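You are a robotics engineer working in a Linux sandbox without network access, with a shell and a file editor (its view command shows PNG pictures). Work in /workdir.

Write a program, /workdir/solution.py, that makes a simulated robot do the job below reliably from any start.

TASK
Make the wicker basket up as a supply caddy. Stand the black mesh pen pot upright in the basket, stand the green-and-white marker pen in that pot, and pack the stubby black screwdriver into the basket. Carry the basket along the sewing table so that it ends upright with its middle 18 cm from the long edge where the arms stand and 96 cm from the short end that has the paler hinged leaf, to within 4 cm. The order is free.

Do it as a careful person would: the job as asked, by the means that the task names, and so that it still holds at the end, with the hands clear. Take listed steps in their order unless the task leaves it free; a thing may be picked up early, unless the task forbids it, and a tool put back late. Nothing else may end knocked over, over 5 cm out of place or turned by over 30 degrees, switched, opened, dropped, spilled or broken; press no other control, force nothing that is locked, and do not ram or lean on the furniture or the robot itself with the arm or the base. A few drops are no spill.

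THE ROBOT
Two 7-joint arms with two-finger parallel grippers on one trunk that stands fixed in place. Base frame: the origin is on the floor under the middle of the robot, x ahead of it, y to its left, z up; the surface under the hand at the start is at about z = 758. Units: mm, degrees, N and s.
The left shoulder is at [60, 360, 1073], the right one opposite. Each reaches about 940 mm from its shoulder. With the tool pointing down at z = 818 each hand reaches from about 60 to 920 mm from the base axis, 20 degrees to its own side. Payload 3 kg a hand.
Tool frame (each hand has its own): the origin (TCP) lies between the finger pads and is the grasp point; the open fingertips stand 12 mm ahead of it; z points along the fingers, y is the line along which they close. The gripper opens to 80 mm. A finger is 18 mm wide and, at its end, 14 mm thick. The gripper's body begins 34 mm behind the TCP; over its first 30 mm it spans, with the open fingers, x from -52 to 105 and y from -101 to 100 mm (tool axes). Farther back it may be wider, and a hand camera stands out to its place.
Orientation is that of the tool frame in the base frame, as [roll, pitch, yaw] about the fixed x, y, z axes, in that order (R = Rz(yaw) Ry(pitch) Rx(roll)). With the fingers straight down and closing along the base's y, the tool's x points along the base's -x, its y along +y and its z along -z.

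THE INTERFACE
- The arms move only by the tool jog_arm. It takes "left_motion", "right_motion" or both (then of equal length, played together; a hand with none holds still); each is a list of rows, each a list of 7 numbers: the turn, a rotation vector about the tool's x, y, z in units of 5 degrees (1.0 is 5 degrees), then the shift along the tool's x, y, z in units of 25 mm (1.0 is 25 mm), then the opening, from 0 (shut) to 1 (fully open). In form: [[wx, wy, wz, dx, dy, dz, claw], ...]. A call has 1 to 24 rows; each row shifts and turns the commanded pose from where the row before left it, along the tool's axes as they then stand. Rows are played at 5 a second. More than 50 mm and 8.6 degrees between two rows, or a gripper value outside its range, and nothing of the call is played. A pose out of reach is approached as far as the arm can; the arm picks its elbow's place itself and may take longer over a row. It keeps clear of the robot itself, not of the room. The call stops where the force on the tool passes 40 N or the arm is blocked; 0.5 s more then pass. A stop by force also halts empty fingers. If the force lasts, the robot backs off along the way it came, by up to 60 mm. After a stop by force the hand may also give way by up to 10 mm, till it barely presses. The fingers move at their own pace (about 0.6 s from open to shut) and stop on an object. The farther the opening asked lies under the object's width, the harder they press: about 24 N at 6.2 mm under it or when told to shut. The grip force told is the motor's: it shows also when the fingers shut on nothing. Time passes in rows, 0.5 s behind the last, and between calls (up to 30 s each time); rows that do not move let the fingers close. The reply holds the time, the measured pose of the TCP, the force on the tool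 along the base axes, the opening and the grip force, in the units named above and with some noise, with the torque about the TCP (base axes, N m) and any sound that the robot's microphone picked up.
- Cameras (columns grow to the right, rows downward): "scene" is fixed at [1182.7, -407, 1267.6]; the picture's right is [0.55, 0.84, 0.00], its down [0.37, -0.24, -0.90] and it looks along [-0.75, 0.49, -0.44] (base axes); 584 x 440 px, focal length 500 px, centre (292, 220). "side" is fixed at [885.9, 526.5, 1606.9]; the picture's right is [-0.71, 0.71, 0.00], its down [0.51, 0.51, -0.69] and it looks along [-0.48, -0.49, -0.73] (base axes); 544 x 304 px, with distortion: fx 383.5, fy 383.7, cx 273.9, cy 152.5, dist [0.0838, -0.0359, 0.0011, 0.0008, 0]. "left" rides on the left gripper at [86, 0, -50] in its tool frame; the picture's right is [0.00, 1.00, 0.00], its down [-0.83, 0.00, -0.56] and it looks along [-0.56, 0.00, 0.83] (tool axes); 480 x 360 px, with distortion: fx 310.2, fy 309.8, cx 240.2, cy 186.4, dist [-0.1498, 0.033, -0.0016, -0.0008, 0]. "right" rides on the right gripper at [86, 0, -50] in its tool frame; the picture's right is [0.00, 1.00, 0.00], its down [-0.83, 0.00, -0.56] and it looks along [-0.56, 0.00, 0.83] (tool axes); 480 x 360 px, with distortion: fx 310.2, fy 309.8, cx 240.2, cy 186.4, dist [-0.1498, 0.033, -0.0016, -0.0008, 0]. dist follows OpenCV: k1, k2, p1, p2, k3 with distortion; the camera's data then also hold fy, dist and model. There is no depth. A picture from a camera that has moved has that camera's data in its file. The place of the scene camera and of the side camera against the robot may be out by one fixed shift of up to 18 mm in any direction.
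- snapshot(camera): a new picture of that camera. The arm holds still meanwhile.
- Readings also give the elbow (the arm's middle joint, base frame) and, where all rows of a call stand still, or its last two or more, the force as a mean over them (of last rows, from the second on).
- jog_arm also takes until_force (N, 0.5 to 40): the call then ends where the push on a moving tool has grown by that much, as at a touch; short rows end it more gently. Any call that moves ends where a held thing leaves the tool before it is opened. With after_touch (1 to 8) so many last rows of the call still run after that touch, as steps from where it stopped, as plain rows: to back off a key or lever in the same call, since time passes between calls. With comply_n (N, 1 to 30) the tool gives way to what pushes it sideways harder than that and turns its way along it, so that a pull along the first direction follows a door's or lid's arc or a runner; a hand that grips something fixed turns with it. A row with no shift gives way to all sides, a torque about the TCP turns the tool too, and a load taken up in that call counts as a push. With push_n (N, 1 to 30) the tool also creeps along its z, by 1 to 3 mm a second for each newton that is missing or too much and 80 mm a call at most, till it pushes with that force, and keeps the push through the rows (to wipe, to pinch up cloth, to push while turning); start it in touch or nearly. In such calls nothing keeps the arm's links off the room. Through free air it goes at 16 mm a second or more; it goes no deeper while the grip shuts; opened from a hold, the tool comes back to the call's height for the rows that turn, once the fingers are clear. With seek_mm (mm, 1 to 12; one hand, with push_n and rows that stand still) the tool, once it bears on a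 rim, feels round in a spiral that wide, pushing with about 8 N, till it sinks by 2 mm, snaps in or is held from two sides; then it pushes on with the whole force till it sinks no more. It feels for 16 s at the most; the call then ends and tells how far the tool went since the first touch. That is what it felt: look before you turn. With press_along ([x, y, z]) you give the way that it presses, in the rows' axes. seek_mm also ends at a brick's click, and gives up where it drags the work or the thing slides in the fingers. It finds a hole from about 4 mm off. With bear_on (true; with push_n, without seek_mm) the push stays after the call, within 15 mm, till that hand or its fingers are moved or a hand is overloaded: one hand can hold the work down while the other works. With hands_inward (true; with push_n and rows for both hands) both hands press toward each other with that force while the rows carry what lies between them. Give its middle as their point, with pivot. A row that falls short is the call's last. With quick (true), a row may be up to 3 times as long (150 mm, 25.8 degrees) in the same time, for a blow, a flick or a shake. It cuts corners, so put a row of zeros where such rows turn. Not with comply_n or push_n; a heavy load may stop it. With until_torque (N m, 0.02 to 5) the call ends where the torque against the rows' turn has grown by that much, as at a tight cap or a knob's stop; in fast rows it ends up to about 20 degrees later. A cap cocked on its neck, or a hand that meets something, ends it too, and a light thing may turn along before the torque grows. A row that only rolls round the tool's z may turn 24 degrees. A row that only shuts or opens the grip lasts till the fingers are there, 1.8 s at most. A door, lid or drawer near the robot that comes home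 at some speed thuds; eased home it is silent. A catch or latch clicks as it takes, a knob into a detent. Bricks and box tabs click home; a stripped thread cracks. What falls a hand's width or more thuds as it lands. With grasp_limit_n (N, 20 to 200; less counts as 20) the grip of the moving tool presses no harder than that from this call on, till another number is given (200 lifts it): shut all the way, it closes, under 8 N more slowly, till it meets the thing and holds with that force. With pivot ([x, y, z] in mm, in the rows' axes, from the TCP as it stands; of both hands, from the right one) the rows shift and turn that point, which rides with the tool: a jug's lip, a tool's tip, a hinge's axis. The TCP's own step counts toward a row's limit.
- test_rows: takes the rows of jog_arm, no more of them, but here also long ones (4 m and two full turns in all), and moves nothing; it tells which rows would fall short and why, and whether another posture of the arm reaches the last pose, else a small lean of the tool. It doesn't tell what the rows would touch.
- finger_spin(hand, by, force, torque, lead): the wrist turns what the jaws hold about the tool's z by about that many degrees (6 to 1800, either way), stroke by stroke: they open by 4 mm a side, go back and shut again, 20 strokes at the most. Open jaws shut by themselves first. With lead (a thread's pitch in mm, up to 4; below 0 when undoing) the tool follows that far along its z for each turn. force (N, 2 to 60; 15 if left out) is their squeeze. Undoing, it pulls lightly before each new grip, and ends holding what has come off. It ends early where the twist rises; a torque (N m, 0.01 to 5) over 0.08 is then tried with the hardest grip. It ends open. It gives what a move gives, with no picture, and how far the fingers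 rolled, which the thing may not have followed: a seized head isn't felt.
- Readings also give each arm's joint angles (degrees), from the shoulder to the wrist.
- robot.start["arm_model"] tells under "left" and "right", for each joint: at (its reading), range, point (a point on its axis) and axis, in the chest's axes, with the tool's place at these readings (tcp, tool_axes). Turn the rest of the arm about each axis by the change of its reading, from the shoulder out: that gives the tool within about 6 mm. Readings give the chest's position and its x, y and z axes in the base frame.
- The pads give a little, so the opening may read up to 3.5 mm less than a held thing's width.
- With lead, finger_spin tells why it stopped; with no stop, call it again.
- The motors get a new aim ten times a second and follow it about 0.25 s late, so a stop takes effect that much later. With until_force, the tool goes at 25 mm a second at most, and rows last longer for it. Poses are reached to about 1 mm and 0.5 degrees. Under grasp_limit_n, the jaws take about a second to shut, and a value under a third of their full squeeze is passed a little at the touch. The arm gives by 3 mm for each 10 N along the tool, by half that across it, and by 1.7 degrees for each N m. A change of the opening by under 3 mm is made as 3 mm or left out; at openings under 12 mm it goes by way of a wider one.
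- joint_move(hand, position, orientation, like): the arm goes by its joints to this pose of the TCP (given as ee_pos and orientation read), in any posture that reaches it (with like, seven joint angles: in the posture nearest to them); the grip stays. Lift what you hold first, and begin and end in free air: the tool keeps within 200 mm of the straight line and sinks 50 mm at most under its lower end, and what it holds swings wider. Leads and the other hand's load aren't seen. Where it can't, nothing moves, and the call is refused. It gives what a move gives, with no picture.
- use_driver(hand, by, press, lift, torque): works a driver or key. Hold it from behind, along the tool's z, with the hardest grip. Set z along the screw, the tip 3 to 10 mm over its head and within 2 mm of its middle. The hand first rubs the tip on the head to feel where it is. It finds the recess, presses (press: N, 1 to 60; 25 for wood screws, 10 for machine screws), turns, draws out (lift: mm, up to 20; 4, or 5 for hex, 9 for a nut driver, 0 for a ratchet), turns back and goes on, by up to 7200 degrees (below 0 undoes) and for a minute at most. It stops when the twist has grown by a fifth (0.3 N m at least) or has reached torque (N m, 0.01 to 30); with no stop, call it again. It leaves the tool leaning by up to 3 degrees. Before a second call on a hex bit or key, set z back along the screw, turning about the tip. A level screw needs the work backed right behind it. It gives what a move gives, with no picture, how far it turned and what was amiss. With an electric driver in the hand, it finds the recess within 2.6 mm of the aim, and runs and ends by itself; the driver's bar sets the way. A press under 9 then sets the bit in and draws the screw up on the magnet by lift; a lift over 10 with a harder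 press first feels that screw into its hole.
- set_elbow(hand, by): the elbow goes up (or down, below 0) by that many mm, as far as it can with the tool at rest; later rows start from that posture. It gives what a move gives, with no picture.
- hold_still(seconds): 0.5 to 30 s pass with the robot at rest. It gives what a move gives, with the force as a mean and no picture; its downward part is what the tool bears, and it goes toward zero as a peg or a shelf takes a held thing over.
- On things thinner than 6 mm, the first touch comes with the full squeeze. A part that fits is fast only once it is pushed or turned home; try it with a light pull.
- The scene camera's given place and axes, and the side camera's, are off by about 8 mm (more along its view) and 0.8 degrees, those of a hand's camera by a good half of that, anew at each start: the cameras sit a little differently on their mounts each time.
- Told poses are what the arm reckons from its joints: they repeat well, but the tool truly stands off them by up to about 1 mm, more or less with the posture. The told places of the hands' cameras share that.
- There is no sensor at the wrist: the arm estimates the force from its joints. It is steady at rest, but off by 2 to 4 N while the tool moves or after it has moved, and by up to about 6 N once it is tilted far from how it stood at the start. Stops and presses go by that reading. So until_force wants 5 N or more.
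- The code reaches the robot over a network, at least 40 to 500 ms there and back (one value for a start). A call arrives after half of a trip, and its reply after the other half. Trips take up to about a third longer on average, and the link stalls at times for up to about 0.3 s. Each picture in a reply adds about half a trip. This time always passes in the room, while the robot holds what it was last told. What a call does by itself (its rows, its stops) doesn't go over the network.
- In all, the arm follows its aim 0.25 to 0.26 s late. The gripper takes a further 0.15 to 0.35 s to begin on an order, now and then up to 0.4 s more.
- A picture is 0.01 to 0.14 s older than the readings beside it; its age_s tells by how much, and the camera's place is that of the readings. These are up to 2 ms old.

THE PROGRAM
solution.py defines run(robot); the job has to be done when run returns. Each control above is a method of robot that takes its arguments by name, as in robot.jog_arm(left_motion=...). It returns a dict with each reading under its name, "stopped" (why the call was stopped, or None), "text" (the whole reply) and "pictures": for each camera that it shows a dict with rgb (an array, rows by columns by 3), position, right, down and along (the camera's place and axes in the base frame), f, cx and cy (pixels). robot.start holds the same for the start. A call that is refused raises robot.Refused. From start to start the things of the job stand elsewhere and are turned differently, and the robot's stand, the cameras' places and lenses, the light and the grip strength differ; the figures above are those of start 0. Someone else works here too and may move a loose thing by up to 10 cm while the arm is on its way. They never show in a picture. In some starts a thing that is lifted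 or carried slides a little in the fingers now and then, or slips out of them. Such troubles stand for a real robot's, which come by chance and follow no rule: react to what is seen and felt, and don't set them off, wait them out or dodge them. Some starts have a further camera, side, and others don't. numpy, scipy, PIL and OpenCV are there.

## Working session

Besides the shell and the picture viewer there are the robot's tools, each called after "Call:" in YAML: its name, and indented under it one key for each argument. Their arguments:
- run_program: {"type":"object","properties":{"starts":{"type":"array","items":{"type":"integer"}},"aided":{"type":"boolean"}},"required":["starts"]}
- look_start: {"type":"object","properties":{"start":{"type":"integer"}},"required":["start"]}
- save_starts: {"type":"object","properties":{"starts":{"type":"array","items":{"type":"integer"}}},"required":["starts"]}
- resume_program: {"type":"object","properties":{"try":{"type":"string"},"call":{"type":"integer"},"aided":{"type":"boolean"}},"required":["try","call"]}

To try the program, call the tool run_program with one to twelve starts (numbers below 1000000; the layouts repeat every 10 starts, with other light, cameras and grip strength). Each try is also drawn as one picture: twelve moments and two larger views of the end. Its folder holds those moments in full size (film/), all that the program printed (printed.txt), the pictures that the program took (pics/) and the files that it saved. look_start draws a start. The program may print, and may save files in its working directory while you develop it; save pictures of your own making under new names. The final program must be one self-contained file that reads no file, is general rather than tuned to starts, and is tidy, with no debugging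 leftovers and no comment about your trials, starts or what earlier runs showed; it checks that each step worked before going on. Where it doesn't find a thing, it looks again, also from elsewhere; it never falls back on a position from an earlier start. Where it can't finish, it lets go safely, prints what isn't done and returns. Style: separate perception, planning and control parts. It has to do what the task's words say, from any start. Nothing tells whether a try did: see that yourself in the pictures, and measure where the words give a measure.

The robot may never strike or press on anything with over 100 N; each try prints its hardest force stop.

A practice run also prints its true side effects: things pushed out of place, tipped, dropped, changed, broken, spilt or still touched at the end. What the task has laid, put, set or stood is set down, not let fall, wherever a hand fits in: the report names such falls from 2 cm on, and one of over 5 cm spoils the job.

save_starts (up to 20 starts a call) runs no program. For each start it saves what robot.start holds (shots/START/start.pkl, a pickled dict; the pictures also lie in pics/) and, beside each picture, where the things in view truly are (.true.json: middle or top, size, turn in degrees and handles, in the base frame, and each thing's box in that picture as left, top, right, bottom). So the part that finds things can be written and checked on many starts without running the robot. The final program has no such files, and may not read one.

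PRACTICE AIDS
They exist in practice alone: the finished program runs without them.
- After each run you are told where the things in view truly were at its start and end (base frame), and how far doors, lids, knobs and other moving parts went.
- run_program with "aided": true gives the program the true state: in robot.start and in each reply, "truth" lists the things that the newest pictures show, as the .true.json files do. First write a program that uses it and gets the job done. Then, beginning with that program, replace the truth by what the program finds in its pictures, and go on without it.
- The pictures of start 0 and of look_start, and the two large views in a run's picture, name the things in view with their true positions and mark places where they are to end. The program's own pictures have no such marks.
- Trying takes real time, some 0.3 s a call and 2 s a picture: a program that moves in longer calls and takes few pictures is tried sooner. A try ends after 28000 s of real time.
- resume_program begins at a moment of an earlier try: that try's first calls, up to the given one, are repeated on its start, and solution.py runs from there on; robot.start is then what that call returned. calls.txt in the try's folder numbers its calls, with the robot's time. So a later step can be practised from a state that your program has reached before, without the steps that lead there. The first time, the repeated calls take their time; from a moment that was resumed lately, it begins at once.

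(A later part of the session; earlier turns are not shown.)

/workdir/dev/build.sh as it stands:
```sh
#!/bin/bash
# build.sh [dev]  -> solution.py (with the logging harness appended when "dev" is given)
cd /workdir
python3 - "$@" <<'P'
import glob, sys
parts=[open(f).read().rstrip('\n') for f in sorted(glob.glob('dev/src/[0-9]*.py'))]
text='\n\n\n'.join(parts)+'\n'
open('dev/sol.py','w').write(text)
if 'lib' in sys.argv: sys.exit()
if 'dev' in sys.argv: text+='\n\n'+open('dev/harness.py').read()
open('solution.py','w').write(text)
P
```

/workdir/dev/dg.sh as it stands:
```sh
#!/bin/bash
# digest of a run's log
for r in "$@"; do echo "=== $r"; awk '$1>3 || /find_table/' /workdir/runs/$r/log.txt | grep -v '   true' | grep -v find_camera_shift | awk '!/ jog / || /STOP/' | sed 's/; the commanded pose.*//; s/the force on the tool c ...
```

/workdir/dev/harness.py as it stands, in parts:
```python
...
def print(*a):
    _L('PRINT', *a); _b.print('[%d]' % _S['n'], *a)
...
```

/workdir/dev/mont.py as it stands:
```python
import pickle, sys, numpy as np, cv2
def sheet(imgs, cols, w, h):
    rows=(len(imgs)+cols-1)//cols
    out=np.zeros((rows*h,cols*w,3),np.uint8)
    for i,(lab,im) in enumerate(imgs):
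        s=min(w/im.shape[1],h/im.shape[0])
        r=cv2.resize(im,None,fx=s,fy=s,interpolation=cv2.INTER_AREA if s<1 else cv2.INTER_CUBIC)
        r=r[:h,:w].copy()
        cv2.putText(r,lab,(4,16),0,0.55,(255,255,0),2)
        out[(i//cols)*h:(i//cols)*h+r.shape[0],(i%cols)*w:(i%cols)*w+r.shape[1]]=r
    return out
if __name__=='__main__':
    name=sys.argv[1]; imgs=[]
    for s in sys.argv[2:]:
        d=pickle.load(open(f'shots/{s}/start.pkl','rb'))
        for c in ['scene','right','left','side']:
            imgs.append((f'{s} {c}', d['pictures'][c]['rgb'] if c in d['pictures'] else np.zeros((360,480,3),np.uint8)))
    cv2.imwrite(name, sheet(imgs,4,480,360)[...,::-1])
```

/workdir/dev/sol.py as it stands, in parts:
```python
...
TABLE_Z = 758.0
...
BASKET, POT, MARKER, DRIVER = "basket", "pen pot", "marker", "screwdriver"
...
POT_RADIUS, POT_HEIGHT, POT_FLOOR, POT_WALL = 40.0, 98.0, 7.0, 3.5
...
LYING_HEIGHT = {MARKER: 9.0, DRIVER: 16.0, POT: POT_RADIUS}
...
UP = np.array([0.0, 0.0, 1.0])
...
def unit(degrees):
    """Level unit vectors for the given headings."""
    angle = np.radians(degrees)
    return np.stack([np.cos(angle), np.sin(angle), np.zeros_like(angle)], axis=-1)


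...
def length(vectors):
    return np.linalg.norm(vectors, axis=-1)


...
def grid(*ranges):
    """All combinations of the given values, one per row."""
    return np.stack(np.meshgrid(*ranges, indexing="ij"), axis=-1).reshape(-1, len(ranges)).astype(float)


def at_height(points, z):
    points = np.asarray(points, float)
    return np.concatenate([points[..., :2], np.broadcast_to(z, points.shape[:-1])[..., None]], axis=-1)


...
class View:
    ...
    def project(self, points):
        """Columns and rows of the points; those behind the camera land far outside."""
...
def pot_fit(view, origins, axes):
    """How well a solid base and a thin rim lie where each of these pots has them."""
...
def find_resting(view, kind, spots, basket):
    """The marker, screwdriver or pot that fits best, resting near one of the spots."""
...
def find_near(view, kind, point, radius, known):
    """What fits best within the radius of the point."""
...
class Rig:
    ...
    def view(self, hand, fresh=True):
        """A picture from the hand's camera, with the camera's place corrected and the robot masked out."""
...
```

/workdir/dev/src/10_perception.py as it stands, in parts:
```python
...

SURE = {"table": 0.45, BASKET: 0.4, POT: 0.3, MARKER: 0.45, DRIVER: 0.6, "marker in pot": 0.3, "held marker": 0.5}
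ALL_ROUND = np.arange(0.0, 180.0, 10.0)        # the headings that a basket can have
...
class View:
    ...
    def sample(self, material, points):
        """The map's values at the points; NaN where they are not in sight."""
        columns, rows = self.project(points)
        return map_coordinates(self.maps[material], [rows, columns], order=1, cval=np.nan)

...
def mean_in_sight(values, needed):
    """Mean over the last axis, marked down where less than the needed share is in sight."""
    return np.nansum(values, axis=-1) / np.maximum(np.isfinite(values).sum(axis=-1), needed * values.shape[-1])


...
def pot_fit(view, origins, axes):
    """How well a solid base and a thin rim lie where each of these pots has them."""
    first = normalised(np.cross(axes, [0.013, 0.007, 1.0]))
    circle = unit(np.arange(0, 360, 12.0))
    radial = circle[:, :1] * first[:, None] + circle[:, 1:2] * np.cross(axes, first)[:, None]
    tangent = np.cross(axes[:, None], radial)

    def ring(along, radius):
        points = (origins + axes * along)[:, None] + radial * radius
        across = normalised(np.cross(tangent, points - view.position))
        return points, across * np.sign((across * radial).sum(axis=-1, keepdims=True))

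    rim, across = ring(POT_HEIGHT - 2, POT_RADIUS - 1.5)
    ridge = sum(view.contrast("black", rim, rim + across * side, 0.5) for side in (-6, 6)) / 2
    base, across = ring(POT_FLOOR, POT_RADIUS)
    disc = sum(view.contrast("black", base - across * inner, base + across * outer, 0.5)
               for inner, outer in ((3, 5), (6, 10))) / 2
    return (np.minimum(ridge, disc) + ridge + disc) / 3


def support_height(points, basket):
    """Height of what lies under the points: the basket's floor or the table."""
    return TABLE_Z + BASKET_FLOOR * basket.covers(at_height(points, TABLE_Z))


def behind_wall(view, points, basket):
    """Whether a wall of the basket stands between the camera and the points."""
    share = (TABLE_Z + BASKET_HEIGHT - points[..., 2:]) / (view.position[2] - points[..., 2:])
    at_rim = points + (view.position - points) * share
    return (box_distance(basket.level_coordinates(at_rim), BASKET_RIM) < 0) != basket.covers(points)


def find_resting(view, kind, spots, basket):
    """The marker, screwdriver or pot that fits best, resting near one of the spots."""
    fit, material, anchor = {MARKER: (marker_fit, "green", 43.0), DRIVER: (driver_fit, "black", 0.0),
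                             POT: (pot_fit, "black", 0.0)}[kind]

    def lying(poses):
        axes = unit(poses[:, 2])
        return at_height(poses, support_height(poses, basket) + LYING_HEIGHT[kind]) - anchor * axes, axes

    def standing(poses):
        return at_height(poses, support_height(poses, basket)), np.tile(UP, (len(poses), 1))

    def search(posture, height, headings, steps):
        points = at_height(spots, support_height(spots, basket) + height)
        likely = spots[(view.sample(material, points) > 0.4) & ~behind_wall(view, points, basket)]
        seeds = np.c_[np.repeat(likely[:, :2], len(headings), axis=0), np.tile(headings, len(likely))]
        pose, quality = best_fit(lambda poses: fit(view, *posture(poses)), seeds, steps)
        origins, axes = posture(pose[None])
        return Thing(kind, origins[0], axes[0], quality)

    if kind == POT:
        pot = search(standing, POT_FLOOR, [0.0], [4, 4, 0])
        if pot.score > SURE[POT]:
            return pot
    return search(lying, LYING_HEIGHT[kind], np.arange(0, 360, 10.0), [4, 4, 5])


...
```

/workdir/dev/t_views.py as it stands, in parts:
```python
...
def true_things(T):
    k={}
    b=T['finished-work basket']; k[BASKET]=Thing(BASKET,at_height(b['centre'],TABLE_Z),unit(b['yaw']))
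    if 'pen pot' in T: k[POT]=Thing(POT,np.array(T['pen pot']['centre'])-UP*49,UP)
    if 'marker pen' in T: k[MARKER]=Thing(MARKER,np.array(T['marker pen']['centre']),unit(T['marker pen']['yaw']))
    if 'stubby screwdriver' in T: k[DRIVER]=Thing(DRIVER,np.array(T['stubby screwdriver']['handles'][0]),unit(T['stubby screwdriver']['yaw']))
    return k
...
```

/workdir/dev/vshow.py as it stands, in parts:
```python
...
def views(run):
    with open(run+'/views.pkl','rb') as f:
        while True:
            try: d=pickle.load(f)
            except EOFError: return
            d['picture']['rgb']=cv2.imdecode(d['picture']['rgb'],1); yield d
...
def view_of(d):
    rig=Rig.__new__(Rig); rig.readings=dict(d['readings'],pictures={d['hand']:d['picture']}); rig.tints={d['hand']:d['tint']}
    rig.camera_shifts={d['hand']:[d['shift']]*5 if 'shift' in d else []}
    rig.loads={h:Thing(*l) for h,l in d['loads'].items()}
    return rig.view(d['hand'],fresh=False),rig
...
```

```bash
cd /workdir; dev/dg.sh 010_start6 | tail -32; dev/dg.sh 010_start5 | sed -n 1,45p; dev/dg.sh 010_start3 | sed -n 1,22p
```

```text
 97 178.4 v26 pen pot score 0.23 at [607. 127.2 806. ] hd 74 el 0 ERR [ -8. -24.8 -9. ] 0 (tilt 0) 0.3s
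 97 178.4 >> look_at [607.6 96. 758. ] 
100 180.3 v27 pen pot score 0.27 at [622.6 128.9 806. ] hd -101 el 0 ERR [ 7.6 -23.1 -9. ] 0 (tilt 0) 0.3s
103 184.6 v28 pen pot score 0.27 at [617.2 133.8 806. ] hd -84 el 0 ERR [ 2.2 -18.2 -9. ] 0 (tilt 0) 0.5s
103 184.6 v29 pen pot score 0.51 at [ 784.3 -340.3 798. ] hd -94 el 0 ERR [ 169.3 -492.3 -17. ] 0 (tilt 0) 0.5s
103 184.6 >> look_at [ 787.5 -291.4 758. ] 
106 190.6 v30 pen pot score 0.20 at [ 862.9 -248.1 798. ] hd -103 el 0 ERR [ 247.9 -400.1 -17. ] 0 (tilt 0) 0.5s
106 190.6 >> look_at [611.9 182.5 758. ] 
109 194.7 v31 pen pot score 0.35 at [591.9 124.7 806. ] hd 121 el 0 ERR [-23.1 -27.3 -9. ] 0 (tilt 0) 0.4s
109 194.7 v31 marker score 0.63 at [625.7 139.4 775. ] hd 132 el 0 ERR [ 4.7 -10.6 -56. ] -5 (tilt 59) 0.1s
109 194.7 >> make_room pen pot
109 194.7 Traceback (most recent call last):
 File "solution.py", line 1479, in run
 try: _run(_Robot(robot))
 ~~~~^^^^^^^^^^^^^^^
 File "solution.py", line 1400, in run
 if not job.do_next_step():
 ~~~~~~~~~~~~~~~~^^
 File "solution.py", line 1388, in do_next_step
 self.make_room(kind)
 ~~~~~~~~~~~~~~^^^^^^
 File "solution.py", line 1474, in g
 _L('>>', name, *[x if isinstance(x, (str, np.nd)) else x.pose if isinstance(x, Option) else x.origin if isinstance(x, Thing) else '' for x in a]); return f(s, *a)
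 ~^^^^^^^
 File "solution.py", line 1350, in make_room
 target = plan_making_room(self.scene, kind)
 File "solution.py", line 883, in plan_making_room
 spheres = np.vstack([thing.spheres() for thing in outside])
 return _nx.concatenate(arrs, 0, dtype=dtype, casting=casting)
 ~~~~~~~~~~~~~~~^^^^^^^^^^^^^^^^^^^^^^^^^^^^^^^^^^^^^^^
ValueError: need at least one to concatenate
=== 010_start5
 3 4.0 find_table (([476.5, 745. , 758. ]), (0.24999999999999994), 'goal', ([ 660.7, -214.2, 758. ]), [660.0, -110.0, 758.0]) 0.3s
 6 16.6 v5 basket score 0.93 at [645. 165. 758.] hd 88 el 0 ERR [-2. -2.] 0 (tilt 0) 0.2s
 6 16.6 >> locate screwdriver
 6 16.6 >> look_at [645. 165. 758.] 
 9 18.7 v6 screwdriver score 0.12 at [734. 265. 782.] hd -82 el 0 ERR [-101. 506. 8.] -5 (tilt 0) 0.1s
 12 22.3 v7 screwdriver score 0.46 at [790.5 275.8 774. ] hd -21 el 0 ERR [-44.5 516.8 0. ] 56 (tilt 0) 0.3s
 12 22.3 v8 screwdriver score 0.59 at [ 837.8 -242.4 774. ] hd 112 el 0 ERR [ 2.8 -1.4 0. ] 9 (tilt 0) 0.4s
 12 22.3 >> look_at [ 837.8 -242.4 758. ] 
 15 30.0 v9 screwdriver score 0.97 at [ 835.3 -240.9 774. ] hd 100 el 0 ERR [0.3 0.1 0. ] -3 (tilt 0) 0.4s
 15 30.0 >> pick_up screwdriver
 15 30.0 >> watch left
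 22 44.0 v10 screwdriver score 0.95 at [ 833.8 -241.9 774. ] hd 99 el 0 ERR [-1.2 -0.9 0. ] -4 (tilt 0) 0.4s
 24 48.7 v11 screwdriver score 0.90 at [ 835.8 -240.4 774. ] hd 101 el 0 ERR [0.8 0.6 0. ] -2 (tilt 0) 0.2s
 24 48.7 PRINT Setback: the screwdriver has been moved.
 24 48.7 >> let_go
 25 51.5 >> review
 25 51.5 >> locate screwdriver
 25 51.5 >> look_at [ 835.8 -240.4 758. ] 
 29 60.0 v12 screwdriver score 0.98 at [ 835.8 -241.4 774. ] hd 102 el 0 ERR [ 0.8 -0.4 0. ] -0 (tilt 0) 0.4s
 29 60.0 >> pick_up screwdriver
 29 60.0 >> watch left
 33 64.0 v13 screwdriver score 0.95 at [ 835.3 -239.4 774. ] hd 102 el 0 ERR [0.3 1.6 0. ] -1 (tilt 0) 0.3s
 35 68.5 v14 screwdriver score 0.86 at [ 833.3 -237.9 774. ] hd 101 el 0 ERR [-1.7 3.1 0. ] -2 (tilt 0) 0.3s
 39 77.1 >> put_in right 
 39 77.1 >> watch left
 40 77.1 v15 basket score 0.87 at [641.3 162.5 758. ] hd 88 el 0 ERR [-5.7 -4.5] -0 (tilt 0) 0.2s
 43 82.1 v16 basket score 0.89 at [640.5 164.2 758. ] hd 88 el 0 ERR [-6.5 -2.8] 0 (tilt 0) 0.2s
 45 84.0 v17 basket score 0.89 at [641. 165. 758.] hd 88 el 0 ERR [-6. -2.] -0 (tilt 0) 0.2s
 45 84.0 >> set_down [640.7 138.9 782.5 358.3 20.2 0. ]
 47 90.7 jog right 14 uf [640.8, 138.4, 782.4] [-180.0, -20.0, -1.6] F [0.0, -0.7, 2.9] o 35.0 q7 -105.5 STOP row 11 (right hand): touch
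 50 95.5 >> review
 50 95.5 >> locate basket
 50 95.5 >> look_at [645. 165. 758.] 
 53 98.2 v18 basket score 0.92 at [647.8 168.2 758. ] hd 88 el 0 ERR [0.8 1.2] 0 (tilt 0) 0.2s
 53 98.2 v18 screwdriver score 0.76 at [647. 138.2 782. ] hd 179 el 0 ERR [-1. 0.2 0. ] -0 (tilt 0) 0.1s
 53 98.2 >> pick_up pen pot
 53 98.2 >> watch right
 59 107.6 v19 pen pot score 0.74 at [578. 403. 807.] hd 0 el 90 ERR [-1. -1. 0.] 0 (tilt 0) 0.1s
 61 111.0 v20 pen pot score 0.58 at [578.5 403. 807. ] hd 0 el 90 ERR [-0.5 -1. 0. ] 0 (tilt 0) 0.1s
 65 118.2 >> put_in left 
 65 118.2 >> watch right
 66 118.2 v21 basket score 0.72 at [652.5 171. 758. ] hd 88 el 0 ERR [5.5 4. ] -0 (tilt 0) 0.2s
 69 122.0 v22 basket score 0.79 at [651.8 168.5 758. ] hd 87 el 0 ERR [4.8 1.5] -1 (tilt 0) 0.1s
 71 123.8 v23 basket score 0.79 at [652. 169.7 758. ] hd 87 el 0 ERR [5. 2.7] -1 (tilt 0) 0.1s
=== 010_start3
 3 3.6 find_table (([479.5, 745.5, 758. ]), (0.08750000000000002), 'goal', ([ 661. , -214.2, 758. ]), [660.0, -110.0, 758.0]) 0.2s
 6 17.5 v5 basket score 0.88 at [661.4 114.5 758. ] hd 89 el 0 ERR [ 1.4 -1.5] 0 (tilt 0) 0.2s
 6 17.5 >> pick_up screwdriver
 6 17.5 >> watch left
 12 30.8 v6 screwdriver score 0.91 at [ 525.9 -151.9 774. ] hd -24 el 0 ERR [-0.1 0.1 0. ] 1 (tilt 0) 0.3s
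 14 36.0 v7 screwdriver score 0.46 at [531.4 -81.9 774. ] hd -33 el 0 ERR [ 3.4 3.1 -1. ] 1 (tilt 100) 0.2s
 14 36.0 PRINT Setback: the screwdriver is not where it was.
 14 36.0 >> let_go
 15 39.3 >> review
 15 39.3 >> locate screwdriver
 15 39.3 >> look_at [ 525.9 -151.9 758. ] 
 18 41.4 v8 screwdriver score 0.93 at [525.9 -82.4 774. ] hd -29 el 0 ERR [-2.1 2.6 -1. ] 5 (tilt 100) 0.2s
 18 41.4 >> make_room screwdriver
 18 41.4 >> carry [721.4 84.5 758. ]
 25 54.0 rim_in_place True 0.1s
 28 59.5 rim_in_place True 0.1s
 33 74.3 jog left 19 uf [724.8, 237.9, 839.6] [-171.9, -0.2, 179.3] F [1.8, 0.9, -1.1] o 7.8 q7 0.6 STOP row 19 (right hand): touch
 33 74.3 jog right 19 uf [719.6, -68.5, 840.2] [171.8, 0.2, 179.4] F [-1.3, 0.1, -0.9] o 8.0 q7 18.8 STOP row 19 (right hand): touch
 36 79.4 >> review
 36 79.4 >> locate basket
 36 79.4 >> look_at [721.4 84.5 758. ] 
```

```bash
cd /workdir; dev/dg.sh 010_start6 | grep -n "" | sed -n 55,75p; dev/dg.sh 010_start5 | grep -B8 -A3 "marker has been"; python3 dev/vshow.py 010_start6:25,26,27,28,31; cat dev/t_views.py
```

```text
55: 87 166.9 >> rest right
56: 91 173.8 v24 basket score 0.93 at [607.6 96. 758. ] hd 90 el 0 ERR [-2.4 -4. ] -0 (tilt 0) 0.2s
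57: 91 173.8 v24 pen pot score 0.20 at [594. 134.3 806. ] hd -96 el 0 ERR [-21. -17.7 -9. ] 0 (tilt 0) 0.3s
58: 91 173.8 >> locate pen pot
59: 91 173.8 >> look_at [612.3 148.5 758. ] 
60: 94 176.2 v25 pen pot score 0.22 at [610.1 123.9 806. ] hd 69 el 0 ERR [ -4.9 -28.1 -9. ] 0 (tilt 0) 0.4s
61: 94 176.2 >> look_at [612.3 148.5 758. ] 
62: 97 178.4 v26 pen pot score 0.23 at [607. 127.2 806. ] hd 74 el 0 ERR [ -8. -24.8 -9. ] 0 (tilt 0) 0.3s
63: 97 178.4 >> look_at [607.6 96. 758. ] 
64:100 180.3 v27 pen pot score 0.27 at [622.6 128.9 806. ] hd -101 el 0 ERR [ 7.6 -23.1 -9. ] 0 (tilt 0) 0.3s
65:103 184.6 v28 pen pot score 0.27 at [617.2 133.8 806. ] hd -84 el 0 ERR [ 2.2 -18.2 -9. ] 0 (tilt 0) 0.5s
66:103 184.6 v29 pen pot score 0.51 at [ 784.3 -340.3 798. ] hd -94 el 0 ERR [ 169.3 -492.3 -17. ] 0 (tilt 0) 0.5s
67:103 184.6 >> look_at [ 787.5 -291.4 758. ] 
68:106 190.6 v30 pen pot score 0.20 at [ 862.9 -248.1 798. ] hd -103 el 0 ERR [ 247.9 -400.1 -17. ] 0 (tilt 0) 0.5s
69:106 190.6 >> look_at [611.9 182.5 758. ] 
70:109 194.7 v31 pen pot score 0.35 at [591.9 124.7 806. ] hd 121 el 0 ERR [-23.1 -27.3 -9. ] 0 (tilt 0) 0.4s
71:109 194.7 v31 marker score 0.63 at [625.7 139.4 775. ] hd 132 el 0 ERR [ 4.7 -10.6 -56. ] -5 (tilt 59) 0.1s
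72:109 194.7 >> make_room pen pot
73:109 194.7 Traceback (most recent call last):
74: File "solution.py", line 1479, in run
75: try: _run(_Robot(robot))
 76 135.6 >> locate basket
 76 135.6 >> look_at [647.8 168.2 758. ] 
 79 138.5 v24 basket score 0.91 at [645.3 164.7 758. ] hd 88 el 0 ERR [-1.7 -2.3] 0 (tilt 0) 0.2s
 79 138.5 v24 pen pot score 0.57 at [647.5 216.2 815. ] hd 0 el 90 ERR [-1.5 -0.8 0. ] 0 (tilt 0) 0.1s
 79 138.5 >> pick_up marker
 79 138.5 >> watch left
 85 148.9 v25 marker score 1.00 at [ 597.1 -358.1 767. ] hd -8 el 0 ERR [1.1 0.9 0. ] -0 (tilt 0) 0.1s
 87 152.9 v26 marker score 0.68 at [ 648.3 -348.3 767. ] hd -5 el 0 ERR [-4.7 0.7 0. ] 1 (tilt 0) 0.0s
 87 152.9 PRINT Setback: the marker has been moved.
 87 152.9 >> let_go
 88 155.4 >> review
 88 155.4 >> locate marker
import sys, glob
sys.path.insert(0,'/workdir/dev')
from vshow import *
from t_draw import draw
np.set_printoptions(precision=1,suppress=True,linewidth=160)
def true_things(T):
    k={}
    b=T['finished-work basket']; k[BASKET]=Thing(BASKET,at_height(b['centre'],TABLE_Z),unit(b['yaw']))
    if 'pen pot' in T: k[POT]=Thing(POT,np.array(T['pen pot']['centre'])-UP*49,UP)
    if 'marker pen' in T: k[MARKER]=Thing(MARKER,np.array(T['marker pen']['centre']),unit(T['marker pen']['yaw']))
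    if 'stubby screwdriver' in T: k[DRIVER]=Thing(DRIVER,np.array(T['stubby screwdriver']['handles'][0]),unit(T['stubby screwdriver']['yaw']))
    return k
if __name__=='__main__':
    kind={'b':BASKET,'p':POT,'m':MARKER,'d':DRIVER}[sys.argv[1]]; maps=sys.argv[2].split(',') if sys.argv[2]!='-' else []; out=[]
    for a in sys.argv[3:]:
        run,ids=a.split(':'); ids=[int(i) for i in ids.split(',')] if ids else None; run=glob.glob('/workdir/runs/'+run)[0]
        for d in views(run):
            if ids and d['id'] not in ids: continue
            v,rig=view_of(d); k=true_things(d['truth']); f=find_near(v,kind,k[kind].origin,130,k); e=f.origin-k[kind].origin
            print(run[-8:],d['id'],d['caller'],'%.2f'%f.score,e,'along %.1f'%(e@k[kind].axis),'hd %.0f'%wrapped(heading_of(f.axis)-heading_of(k[kind].axis)))
            im=d['picture']['rgb'].copy(); draw(im,v,f); out.append((f"{run.split('start')[-1]} v{d['id']}",im[...,::-1]))
            for m in maps: out.append((m,np.repeat((np.nan_to_num(v.maps[m],nan=0.3)*255).astype(np.uint8)[...,None],3,2)))
    cv2.imwrite('/workdir/dev/m.png',sheet(out,4,480,360))
```

View /workdir/dev/m.png

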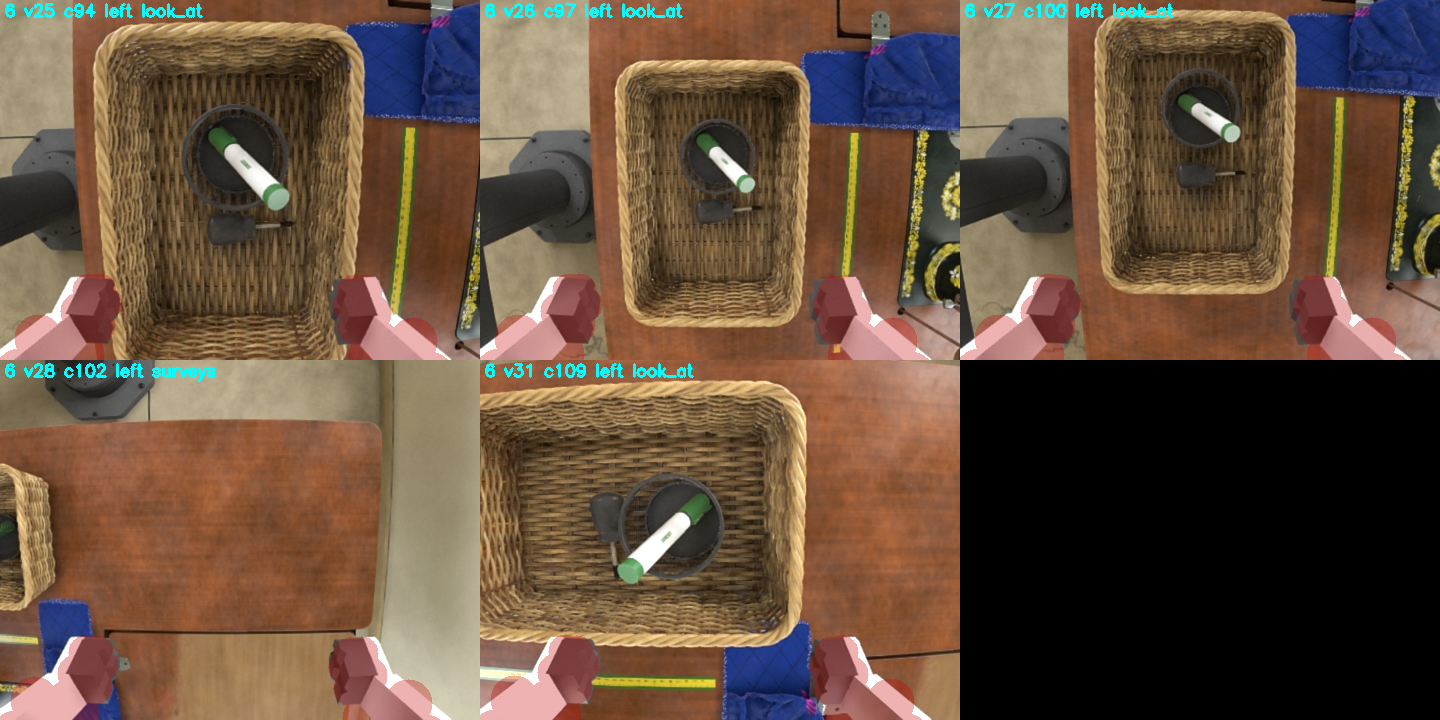

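```bash
cd /workdir; cat > dev/t_tmp.py <<'E'
import sys, glob
sys.path.insert(0,'/workdir/dev')
from t_views import *
out=[]
for d in views('/workdir/runs/010_start6'):
    if d['id'] not in (24,25,26,27,31): continue
    v,rig=view_of(d); k=true_things(d['truth'])
    o=k[POT].origin+at_height(grid(np.arange(-12,13,2),np.arange(-12,13,2)),0.)
    s=pot_fit(v,o,np.tile(UP,(len(o),1)))
    print(d['id'],s.max(),o[s.argmax()]-k[POT].origin, (s>0.3).sum())
    out.append(('m',np.repeat((np.nan_to_num(v.maps['black'],nan=0.3)*255).astype(np.uint8)[...,None],3,2)))
cv2.imwrite('/workdir/dev/m.png',sheet(out,3,480,360))
E
python3 dev/t_tmp.py
```

```text
24 0.4613977962070041 [-2. -4.  0.] 9
25 0.40418550173441564 [-2. -2.  0.] 6
26 0.3042354265848795 [-2. -2.  0.] 1
27 0.5036557568444145 [-2. -4.  0.] 10
31 0.5514748838212755 [0. 0. 0.] 12
```

View /workdir/dev/m.png

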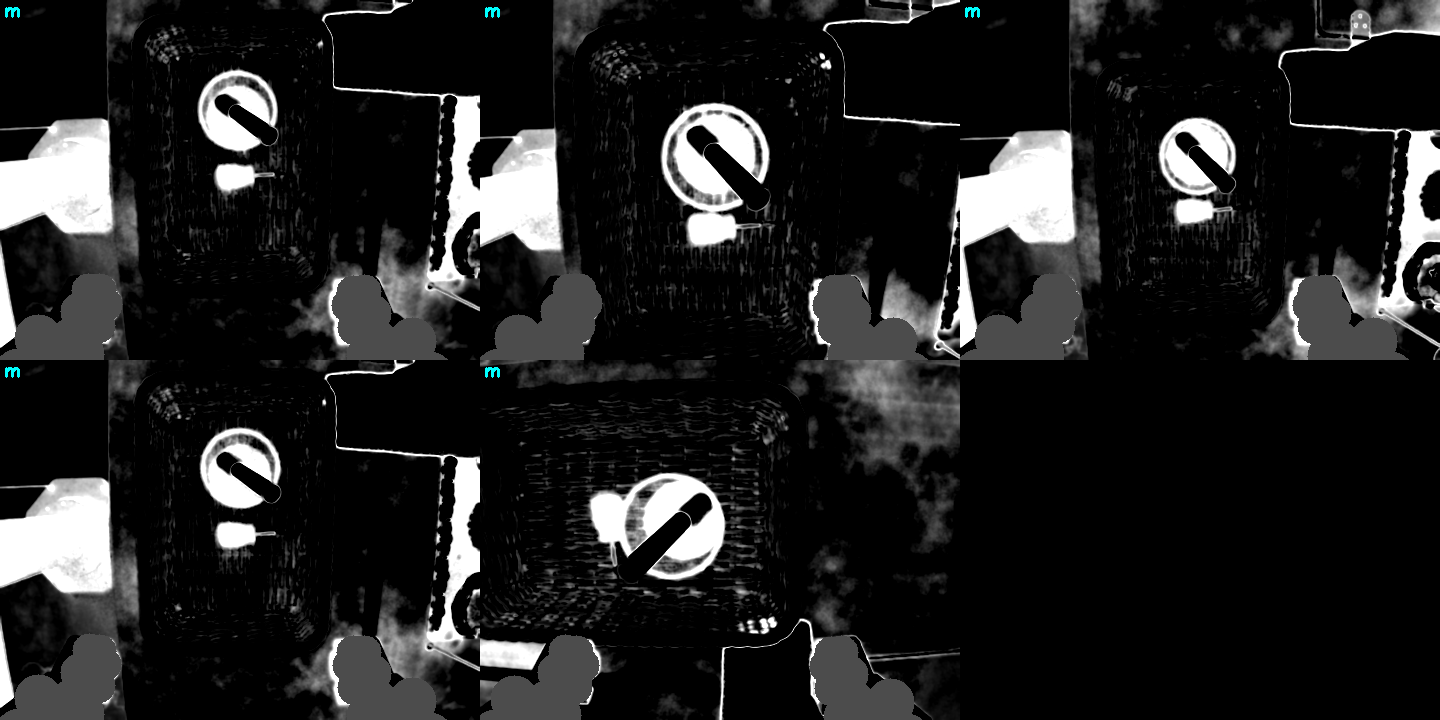

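```bash
cd /workdir; cat dev/vshow.py; cat > dev/t_pot.py <<'E'
import sys, glob, time
sys.path.insert(0,'/workdir/dev')
from t_views import *
import sol
rows=[]
for run in sorted(glob.glob('/workdir/runs/0[01]*')):
    if not (int(run.split('/')[-1][:3])>=9): continue
    for d in views(run):
        if POT in [l[0] for l in d['loads'].values()] or 'pen pot' not in d['truth'] or 'finished-work basket' not in d['truth']: continue
        v,rig=view_of(d); k=true_things(d['truth'])
        c,r=v.project(k[POT].origin+UP*49)
        tab=d['truth'].get('table front')
        spots=at_height(grid(np.arange(430,920,7),np.arange(-900,760,7)),TABLE_Z)
        far=spots[length((spots-k[POT].origin)[:,:2])>95]
        f=find_resting(v,POT,far,k[BASKET]) if d['id']%3==0 else None
        t=None
        if 20<c<460 and 20<r<300:
            t=find_near(v,POT,k[POT].origin+[3,3,0],130,k)
        rows.append((run[-10:],d['id'],d['caller'],t and (round(t.score,2),t.upright,round(length(t.origin-k[POT].origin))),f and (round(f.score,2),f.upright,f.origin[:2].round())))
ts=[r for r in rows if r[3]]
print(len(ts),'true views; lowest:')
for r in sorted(ts,key=lambda r:r[3][0]*(r[3][1] and r[3][2]<15))[:22]: print(r[:4])
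print('pct',np.percentile([r[3][0] for r in ts],[10,25,50,75,90]),'err',np.percentile([r[3][2] for r in ts],[50,75,90]))
print('false:')
for r in sorted([r for r in rows if r[4]],key=lambda r:-r[4][0])[:8]: print(r[:3],r[4])
print('false upright:')
for r in sorted([r for r in rows if r[4] and r[4][1]],key=lambda r:-r[4][0])[:8]: print(r[:3],r[4])
E
time python3 dev/t_pot.py
```

```text
import sys, pickle
sys.path.insert(0,'/workdir/dev')
from sol import *
from mont import sheet
def views(run):
    with open(run+'/views.pkl','rb') as f:
        while True:
            try: d=pickle.load(f)
            except EOFError: return
            d['picture']['rgb']=cv2.imdecode(d['picture']['rgb'],1); yield d
class _R: pass
def view_of(d):
    rig=Rig.__new__(Rig); rig.readings=dict(d['readings'],pictures={d['hand']:d['picture']}); rig.tints={d['hand']:d['tint']}
    rig.camera_shifts={d['hand']:[d['shift']]*5 if 'shift' in d else []}
    rig.loads={h:Thing(*l) for h,l in d['loads'].items()}
    return rig.view(d['hand'],fresh=False),rig
NAMES={BASKET:'finished-work basket',POT:'pen pot',MARKER:'marker pen',DRIVER:'stubby screwdriver'}
if __name__=='__main__':
    out=[]
    for a in sys.argv[1:]:
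        run,ids=a.split(':'); ids=[int(i) for i in ids.split(',')] if ids else None
        import glob; run=glob.glob('/workdir/runs/'+run)[0]
        for d in views(run):
            if ids is None or d['id'] in ids:
                v,_=view_of(d); im=d['picture']['rgb'].copy(); m=np.isnan(v.maps['wood']); im[m]=im[m]*0.7+[60,0,0]
                out.append((f"{run.split('start')[-1]} v{d['id']} c{d['call']} {d['hand']} {d['caller']}",im[...,::-1]))
    cv2.imwrite('/workdir/dev/m.png',sheet(out,4 if len(out)>6 else 3,480,360))
172 true views; lowest:
('009_start3', 30, 'look_at', (0.25, np.False_, 44))
('009_start3', 31, 'look_at', (0.25, np.False_, 88))
('009_start3', 36, 'look_at', (0.24, np.False_, 88))
('009_start3', 37, 'look_at', (0.24, np.False_, 92))
('009_start3', 38, 'look_at', (0.23, np.False_, 90))
('009_start4', 33, 'carry', (0.3, np.False_, 158))
('009_start9', 25, 'look_at', (0.27, np.False_, 86))
('009_start9', 26, 'look_at', (0.25, np.False_, 87))
('010_start0', 35, 'look_at', (0.23, np.False_, 48))
('010_start5', 40, 'look_at', (0.19, np.False_, 62))
('010_start6', 24, 'look_at', (0.23, np.False_, 54))
('010_start6', 25, 'look_at', (0.22, np.False_, 83))
('010_start6', 26, 'look_at', (0.24, np.False_, 85))
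('010_start6', 27, 'look_at', (0.25, np.False_, 55))
('010_start6', 31, 'look_at', (0.34, np.False_, 80))
('010_start0', 5, 'look_at', (0.33, np.True_, 5))
('009_start0', 5, 'look_at', (0.34, np.True_, 4))
('009_start3', 32, 'look_at', (0.35, np.True_, 4))
('009_start4', 31, 'carry', (0.35, np.True_, 4))
('009_start4', 26, 'undisturbed', (0.36, np.True_, 3))
('009_start4', 27, 'undisturbed', (0.37, np.True_, 3))
('009_start4', 28, 'undisturbed', (0.38, np.True_, 3))
pct [0.3 0.5 0.6 0.6 0.7] err [2.  4.  9.9]
false:
('009_start2', 12, 'surveys') (0.45, np.False_, array([ 783., -334.]))
('009_start0', 21, 'carry') (0.36, np.False_, array([878., 138.]))
('009_start7', 3, 'surveys') (0.36, np.False_, array([822., 178.]))
('009_start0', 3, 'surveys') (0.34, np.False_, array([879., 164.]))
('009_start2', 3, 'surveys') (0.34, np.False_, array([812., 130.]))
('009_start7', 27, 'carry') (0.34, np.False_, array([920., -94.]))
('009_start9', 18, 'pick_up') (0.34, np.False_, array([ 477., -252.]))
('010_start0', 3, 'surveys') (0.34, np.False_, array([880., 166.]))
false upright:
('010_start3', 9, 'carry') (0.32, np.True_, array([897., 101.]))
real	1m42.394s
user	1m31.609s
sys	0m6.612s
```

```bash
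cd /workdir; python3 - <<'E'
p='dev/src/10_perception.py'; s=open(p).read()
a=s.index('    rim, across = ring(POT_HEIGHT - 2, POT_RADIUS - 1.5)'); b=s.index('def support_height')
s=s[:a]+'''    def off_axis(points, along):
        """How far from the pot's axis the lines of sight through the points cross that level."""
        centres, rays = (origins + axes * along - view.position)[:, None], points - view.position
        share = (centres * axes[:, None]).sum(axis=-1) / ((rays * axes[:, None]).sum(axis=-1) + 1e-9)
        return length(rays * share[..., None] - centres)

    def contrast(pairs):
        """Outer probes that meet another solid part of the pot tell nothing."""
        inner, outer = (np.concatenate(side, axis=1) for side in zip(*pairs))
        on_pot = ((off_axis(outer, POT_FLOOR) < POT_RADIUS + 3)
                  | (np.abs(off_axis(outer, POT_HEIGHT - 3) - POT_RADIUS + 2) < 4))
        return mean_in_sight(np.where(on_pot, np.nan, view.sample("black", inner) - view.sample("black", outer)), 0.4)

    rim, across = ring(POT_HEIGHT - 2, POT_RADIUS - 1.5)
    ridge = contrast([(rim, rim + across * gap) for gap in (-6, 6)])
    base, across = ring(POT_FLOOR, POT_RADIUS)
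    disc = contrast([(base - across * inner, base + across * outer) for inner, outer in ((3, 5), (6, 10), (14, 17))])
    return (np.minimum(ridge, disc) + ridge + disc) / 3


'''+s[b:]
s=s.replace('''        likely = spots[(view.sample(material, points) > 0.4) & ~behind_wall(view, points, basket)]
''','''        patch = view.sample(material, points[:, None] + unit(np.arange(0, 360, 60.0)) * spread)
        likely = spots[(mean_in_sight(patch, 0.5) > 0.4) & ~behind_wall(view, points, basket)]
''')
s=s.replace('''    fit, material, anchor = {MARKER: (marker_fit, "green", 43.0), DRIVER: (driver_fit, "black", 0.0),
                             POT: (pot_fit, "black", 0.0)}[kind]
''','''    fit, material, anchor, spread = {MARKER: (marker_fit, "green", 43.0, 2.0), DRIVER: (driver_fit, "black", 0.0, 6.0),
                                     POT: (pot_fit, "black", 0.0, 25.0)}[kind]
''')
s=s.replace('''    return search(lying, LYING_HEIGHT[kind]''','''        spread = 0.0
    return search(lying, LYING_HEIGHT[kind]''')
open(p,'w').write(s)
E
dev/build.sh lib; time python3 dev/t_pot.py
```

```text
172 true views; lowest:
('009_start4', 33, 'carry', (0.34, np.True_, 73))
('010_start0', 5, 'look_at', (0.37, np.True_, 5))
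('009_start0', 5, 'look_at', (0.38, np.True_, 4))
('009_start4', 26, 'undisturbed', (0.39, np.True_, 4))
('009_start4', 31, 'carry', (0.39, np.True_, 4))
('009_start4', 27, 'undisturbed', (0.41, np.True_, 3))
('010_start3', 5, 'look_at', (0.41, np.True_, 4))
('009_start4', 28, 'undisturbed', (0.42, np.True_, 3))
('010_start0', 11, 'look_at', (0.42, np.True_, 1))
('009_start0', 14, 'look_at', (0.43, np.True_, 1))
('009_start3', 5, 'look_at', (0.45, np.True_, 6))
('009_start3', 28, 'carry', (0.52, np.True_, 1))
('010_start0', 33, 'carry', (0.54, np.True_, 3))
('010_start3', 29, 'undisturbed', (0.54, np.True_, 3))
('009_start2', 34, 'undisturbed', (0.55, np.True_, 4))
('009_start9', 25, 'look_at', (0.55, np.True_, 1))
('010_start3', 36, 'carry', (0.55, np.True_, 3))
('010_start3', 30, 'undisturbed', (0.56, np.True_, 4))
('010_start3', 31, 'undisturbed', (0.56, np.True_, 2))
('009_start9', 26, 'look_at', (0.58, np.True_, 1))
('010_start0', 20, 'carry', (0.59, np.True_, 0))
('009_start2', 24, 'pick_up', (0.6, np.True_, 2))
pct [0.6 0.6 0.7 0.8 0.9] err [2. 4. 4.]
false:
('009_start0', 21, 'carry') (0.41, np.False_, array([872., 142.]))
('010_start3', 9, 'carry') (0.4, np.True_, array([898., 100.]))
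('009_start7', 3, 'surveys') (0.39, np.False_, array([822., 174.]))
('009_start4', 33, 'carry') (0.38, np.False_, array([732., 268.]))
('009_start2', 39, 'carry') (0.37, np.False_, array([761., -53.]))
('009_start7', 27, 'carry') (0.37, np.False_, array([926., -93.]))
('010_start0', 18, 'carry') (0.37, np.False_, array([874., 142.]))
('010_start0', 33, 'carry') (0.37, np.False_, array([720., 335.]))
false upright:
('010_start3', 9, 'carry') (0.4, np.True_, array([898., 100.]))
('009_start4', 27, 'undisturbed') (0.36, np.True_, array([ 808., -368.]))
('009_start2', 33, 'undisturbed') (0.33, np.True_, array([ 754., -365.]))
('009_start2', 15, 'pick_up') (0.31, np.True_, array([ 750., -370.]))
('009_start3', 30, 'look_at') (0.31, np.True_, array([ 448., -166.]))
('009_start3', 33, 'look_at') (0.31, np.True_, array([ 448., -166.]))
('009_start4', 30, 'look_at') (0.31, np.True_, array([ 792., -361.]))
('009_start2', 12, 'surveys') (0.3, np.True_, array([914., -50.]))
real	3m9.732s
user	2m26.308s
sys	0m31.390s
```

```bash
cd /workdir; sed -i 's/BASKET: 0.4, POT: 0.3,/BASKET: 0.4, POT: 0.45,/' dev/src/10_perception.py; for r in 007_start1 009_start2; do echo == $r; grep -n "left the tool" -B9 -A3 runs/$r/log.txt | grep -v find_ | cut -c1-330 | sed 's/np.float64//g'; done; grep -l "left the tool" runs/*/log.txt
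```

```text
== 007_start1
40- 17  35.9  jog right 5  [812.9, -275.1, 899.6] [179.8, -19.8, -64.1] F [-0.7, -1.0, -0.6] o 34.6 q7 -89.4 
41- 17  35.9    true [('bas', '[639.   8. 808.]', '-81.0', '0'), ('pen', '[546. 476. 807.]', '116.0', '0'), ('mar', '[ 589. -487.  767.]', '-105.0', '0'), ('scr', '[ 818. -285.  899.]', '-61.0', '11')]
42- 17  35.9 >> put_in right  
43- 17  35.9 >> watch left
44- 19  39.6  jog left 15  [594.9, 271.4, 1094.6] [179.7, 9.8, 100.1] F [-0.1, 1.0, -1.3] o 79.9 q7 -78.1 
45- 19  39.6    true [('bas', '[639.   8. 808.]', '-81.0', '0'), ('pen', '[546. 476. 807.]', '116.0', '0'), ('mar', '[ 589. -487.  767.]', '-105.0', '0'), ('scr', '[ 818. -285.  899.]', '-61.0', '11')]
46- 20  40.3  jog left 1  [595.0, 271.9, 1094.8] [179.7, 9.8, 100.2] F [-0.1, 1.1, -1.3] o 79.9 q7 -78.0 
47- 20  40.3    true [('bas', '[639.   8. 808.]', '-81.0', '0'), ('pen', '[546. 476. 807.]', '116.0', '0'), ('mar', '[ 589. -487.  767.]', '-105.0', '0'), ('scr', '[ 818. -285.  900.]', '-61.0', '11')]
49: 23  42.8  jog right 16  [736.6, -156.9, 904.1] [-179.7, -19.9, -31.5] F [-0.1, 0.4, 1.4] o 0.0 q7 -103.9 STOP stopped in row 8 (right hand): the held thing left the tool; the commanded pose is now the measured one
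50- 23  42.8    true [('bas', '[639.   9. 808.]', '-81.0', '0'), ('pen', '[546. 476. 807.]', '116.0', '0'), ('mar', '[ 589. -487.  767.]', '-105.0', '0'), ('scr', '[ 723. -156.  774.]', '179.0', '154')]
51- 23  42.8 SOUND heard thud
52- 23  42.8 PRINT Setback: the screwdriver has left the right hand.
--
146- 72 123.5  jog right 5  [731.3, -150.9, 899.1] [-180.0, -0.3, 175.4] F [-1.6, 1.9, -0.2] o 31.0 q7 21.5 
147- 72 123.5    true [('bas', '[611. 126. 808.]', '-80.0', '0'), ('pen', '[546. 476. 807.]', '116.0', '0'), ('mar', '[ 589. -487.  767.]', '-105.0', '0'), ('scr', '[ 726. -152.  879.]', '178.0', '153')]
148- 72 123.5 >> put_in right  
149- 72 123.5 >> watch left
150- 74 128.0  jog left 19  [557.6, 384.2, 1094.8] [179.7, 9.9, 100.2] F [-0.7, 0.7, 0.7] o 79.9 q7 -89.7 
151- 74 128.0    true [('bas', '[611. 126. 808.]', '-80.0', '0'), ('pen', '[546. 476. 807.]', '116.0', '0'), ('mar', '[ 589. -487.  767.]', '-105.0', '0'), ('scr', '[ 727. -151.  879.]', '178.0', '153')]
152- 75 128.7  jog left 1  [557.7, 384.0, 1094.7] [179.8, 9.9, 100.3] F [-0.7, 0.7, 0.7] o 79.9 q7 -89.5 
153- 75 128.7    true [('bas', '[611. 126. 808.]', '-80.0', '0'), ('pen', '[546. 476. 807.]', '116.0', '0'), ('mar', '[ 589. -487.  767.]', '-105.0', '0'), ('scr', '[ 727. -152.  879.]', '178.0', '153')]
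155: 78 132.0  jog right 24  [671.0, -53.8, 901.8] [-179.7, -0.3, -108.4] F [-1.8, 0.7, 1.8] o 6.8 q7 -38.5 STOP stopped in row 13 (right hand): the held thing left the tool; the commanded pose is now the measured one
156- 78 132.0    true [('bas', '[611. 126. 808.]', '-80.0', '0'), ('pen', '[546. 476. 807.]', '116.0', '0'), ('mar', '[ 589. -487.  767.]', '-105.0', '0'), ('scr', '[ 458. -148.  765.]', '-25.0', '122')]
157- 78 132.0 SOUND heard thud
158- 78 132.0 PRINT Setback: the screwdriver has left the right hand.
== 009_start2
48- 17  42.9    true [('bas', '[644.  21. 808.]', '3.0', '0'), ('pen', '[536. 446. 807.]', '126.0', '0'), ('mar', '[ 535. -372.  767.]', '-114.0', '0'), ('scr', '[ 629. -475.  774.]', '-157.0', '3')]
49- 18  44.5  jog right 5 uf [625.9, -476.4, 799.7] [179.9, -19.7, -157.9] F [0.5, 0.5, -3.0] o 35.0 q7 -23.4 
50- 18  44.5    true [('bas', '[644.  21. 808.]', '3.0', '0'), ('pen', '[536. 446. 807.]', '126.0', '0'), ('mar', '[ 535. -372.  767.]', '-114.0', '0'), ('scr', '[ 628. -475.  799.]', '-157.0', '2')]
51- 19  46.3  jog right 5  [627.2, -475.1, 900.0] [180.0, -20.2, -158.4] F [-0.4, 0.3, -2.6] o 35.0 q7 -24.6 
52- 19  46.3    true [('bas', '[644.  21. 808.]', '3.0', '0'), ('pen', '[536. 446. 807.]', '126.0', '0'), ('mar', '[ 535. -372.  767.]', '-114.0', '0'), ('scr', '[ 629. -474.  899.]', '-158.0', '2')]
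53- 19  46.3 >> put_in right  
54- 19  46.3 >> watch left
57: 22  49.0  jog right 23  [625.2, -347.4, 902.1] [-179.7, -20.2, -140.0] F [0.4, 0.0, -1.6] o 0.0 q7 -26.5 STOP stopped in row 7 (right hand): the held thing left the tool; the commanded pose is now the measured one
58- 22  49.0    true [('bas', '[644.  21. 808.]', '3.0', '0'), ('pen', '[536. 446. 807.]', '126.0', '0'), ('mar', '[ 535. -372.  767.]', '-114.0', '0'), ('scr', '[ 755. -270.  774.]', '70.0', '21')]
59- 22  49.0 PRINT Setback: the screwdriver has left the right hand.
60- 22  49.0 >> let_go
runs/007_start1/log.txt
runs/009_start2/log.txt
```

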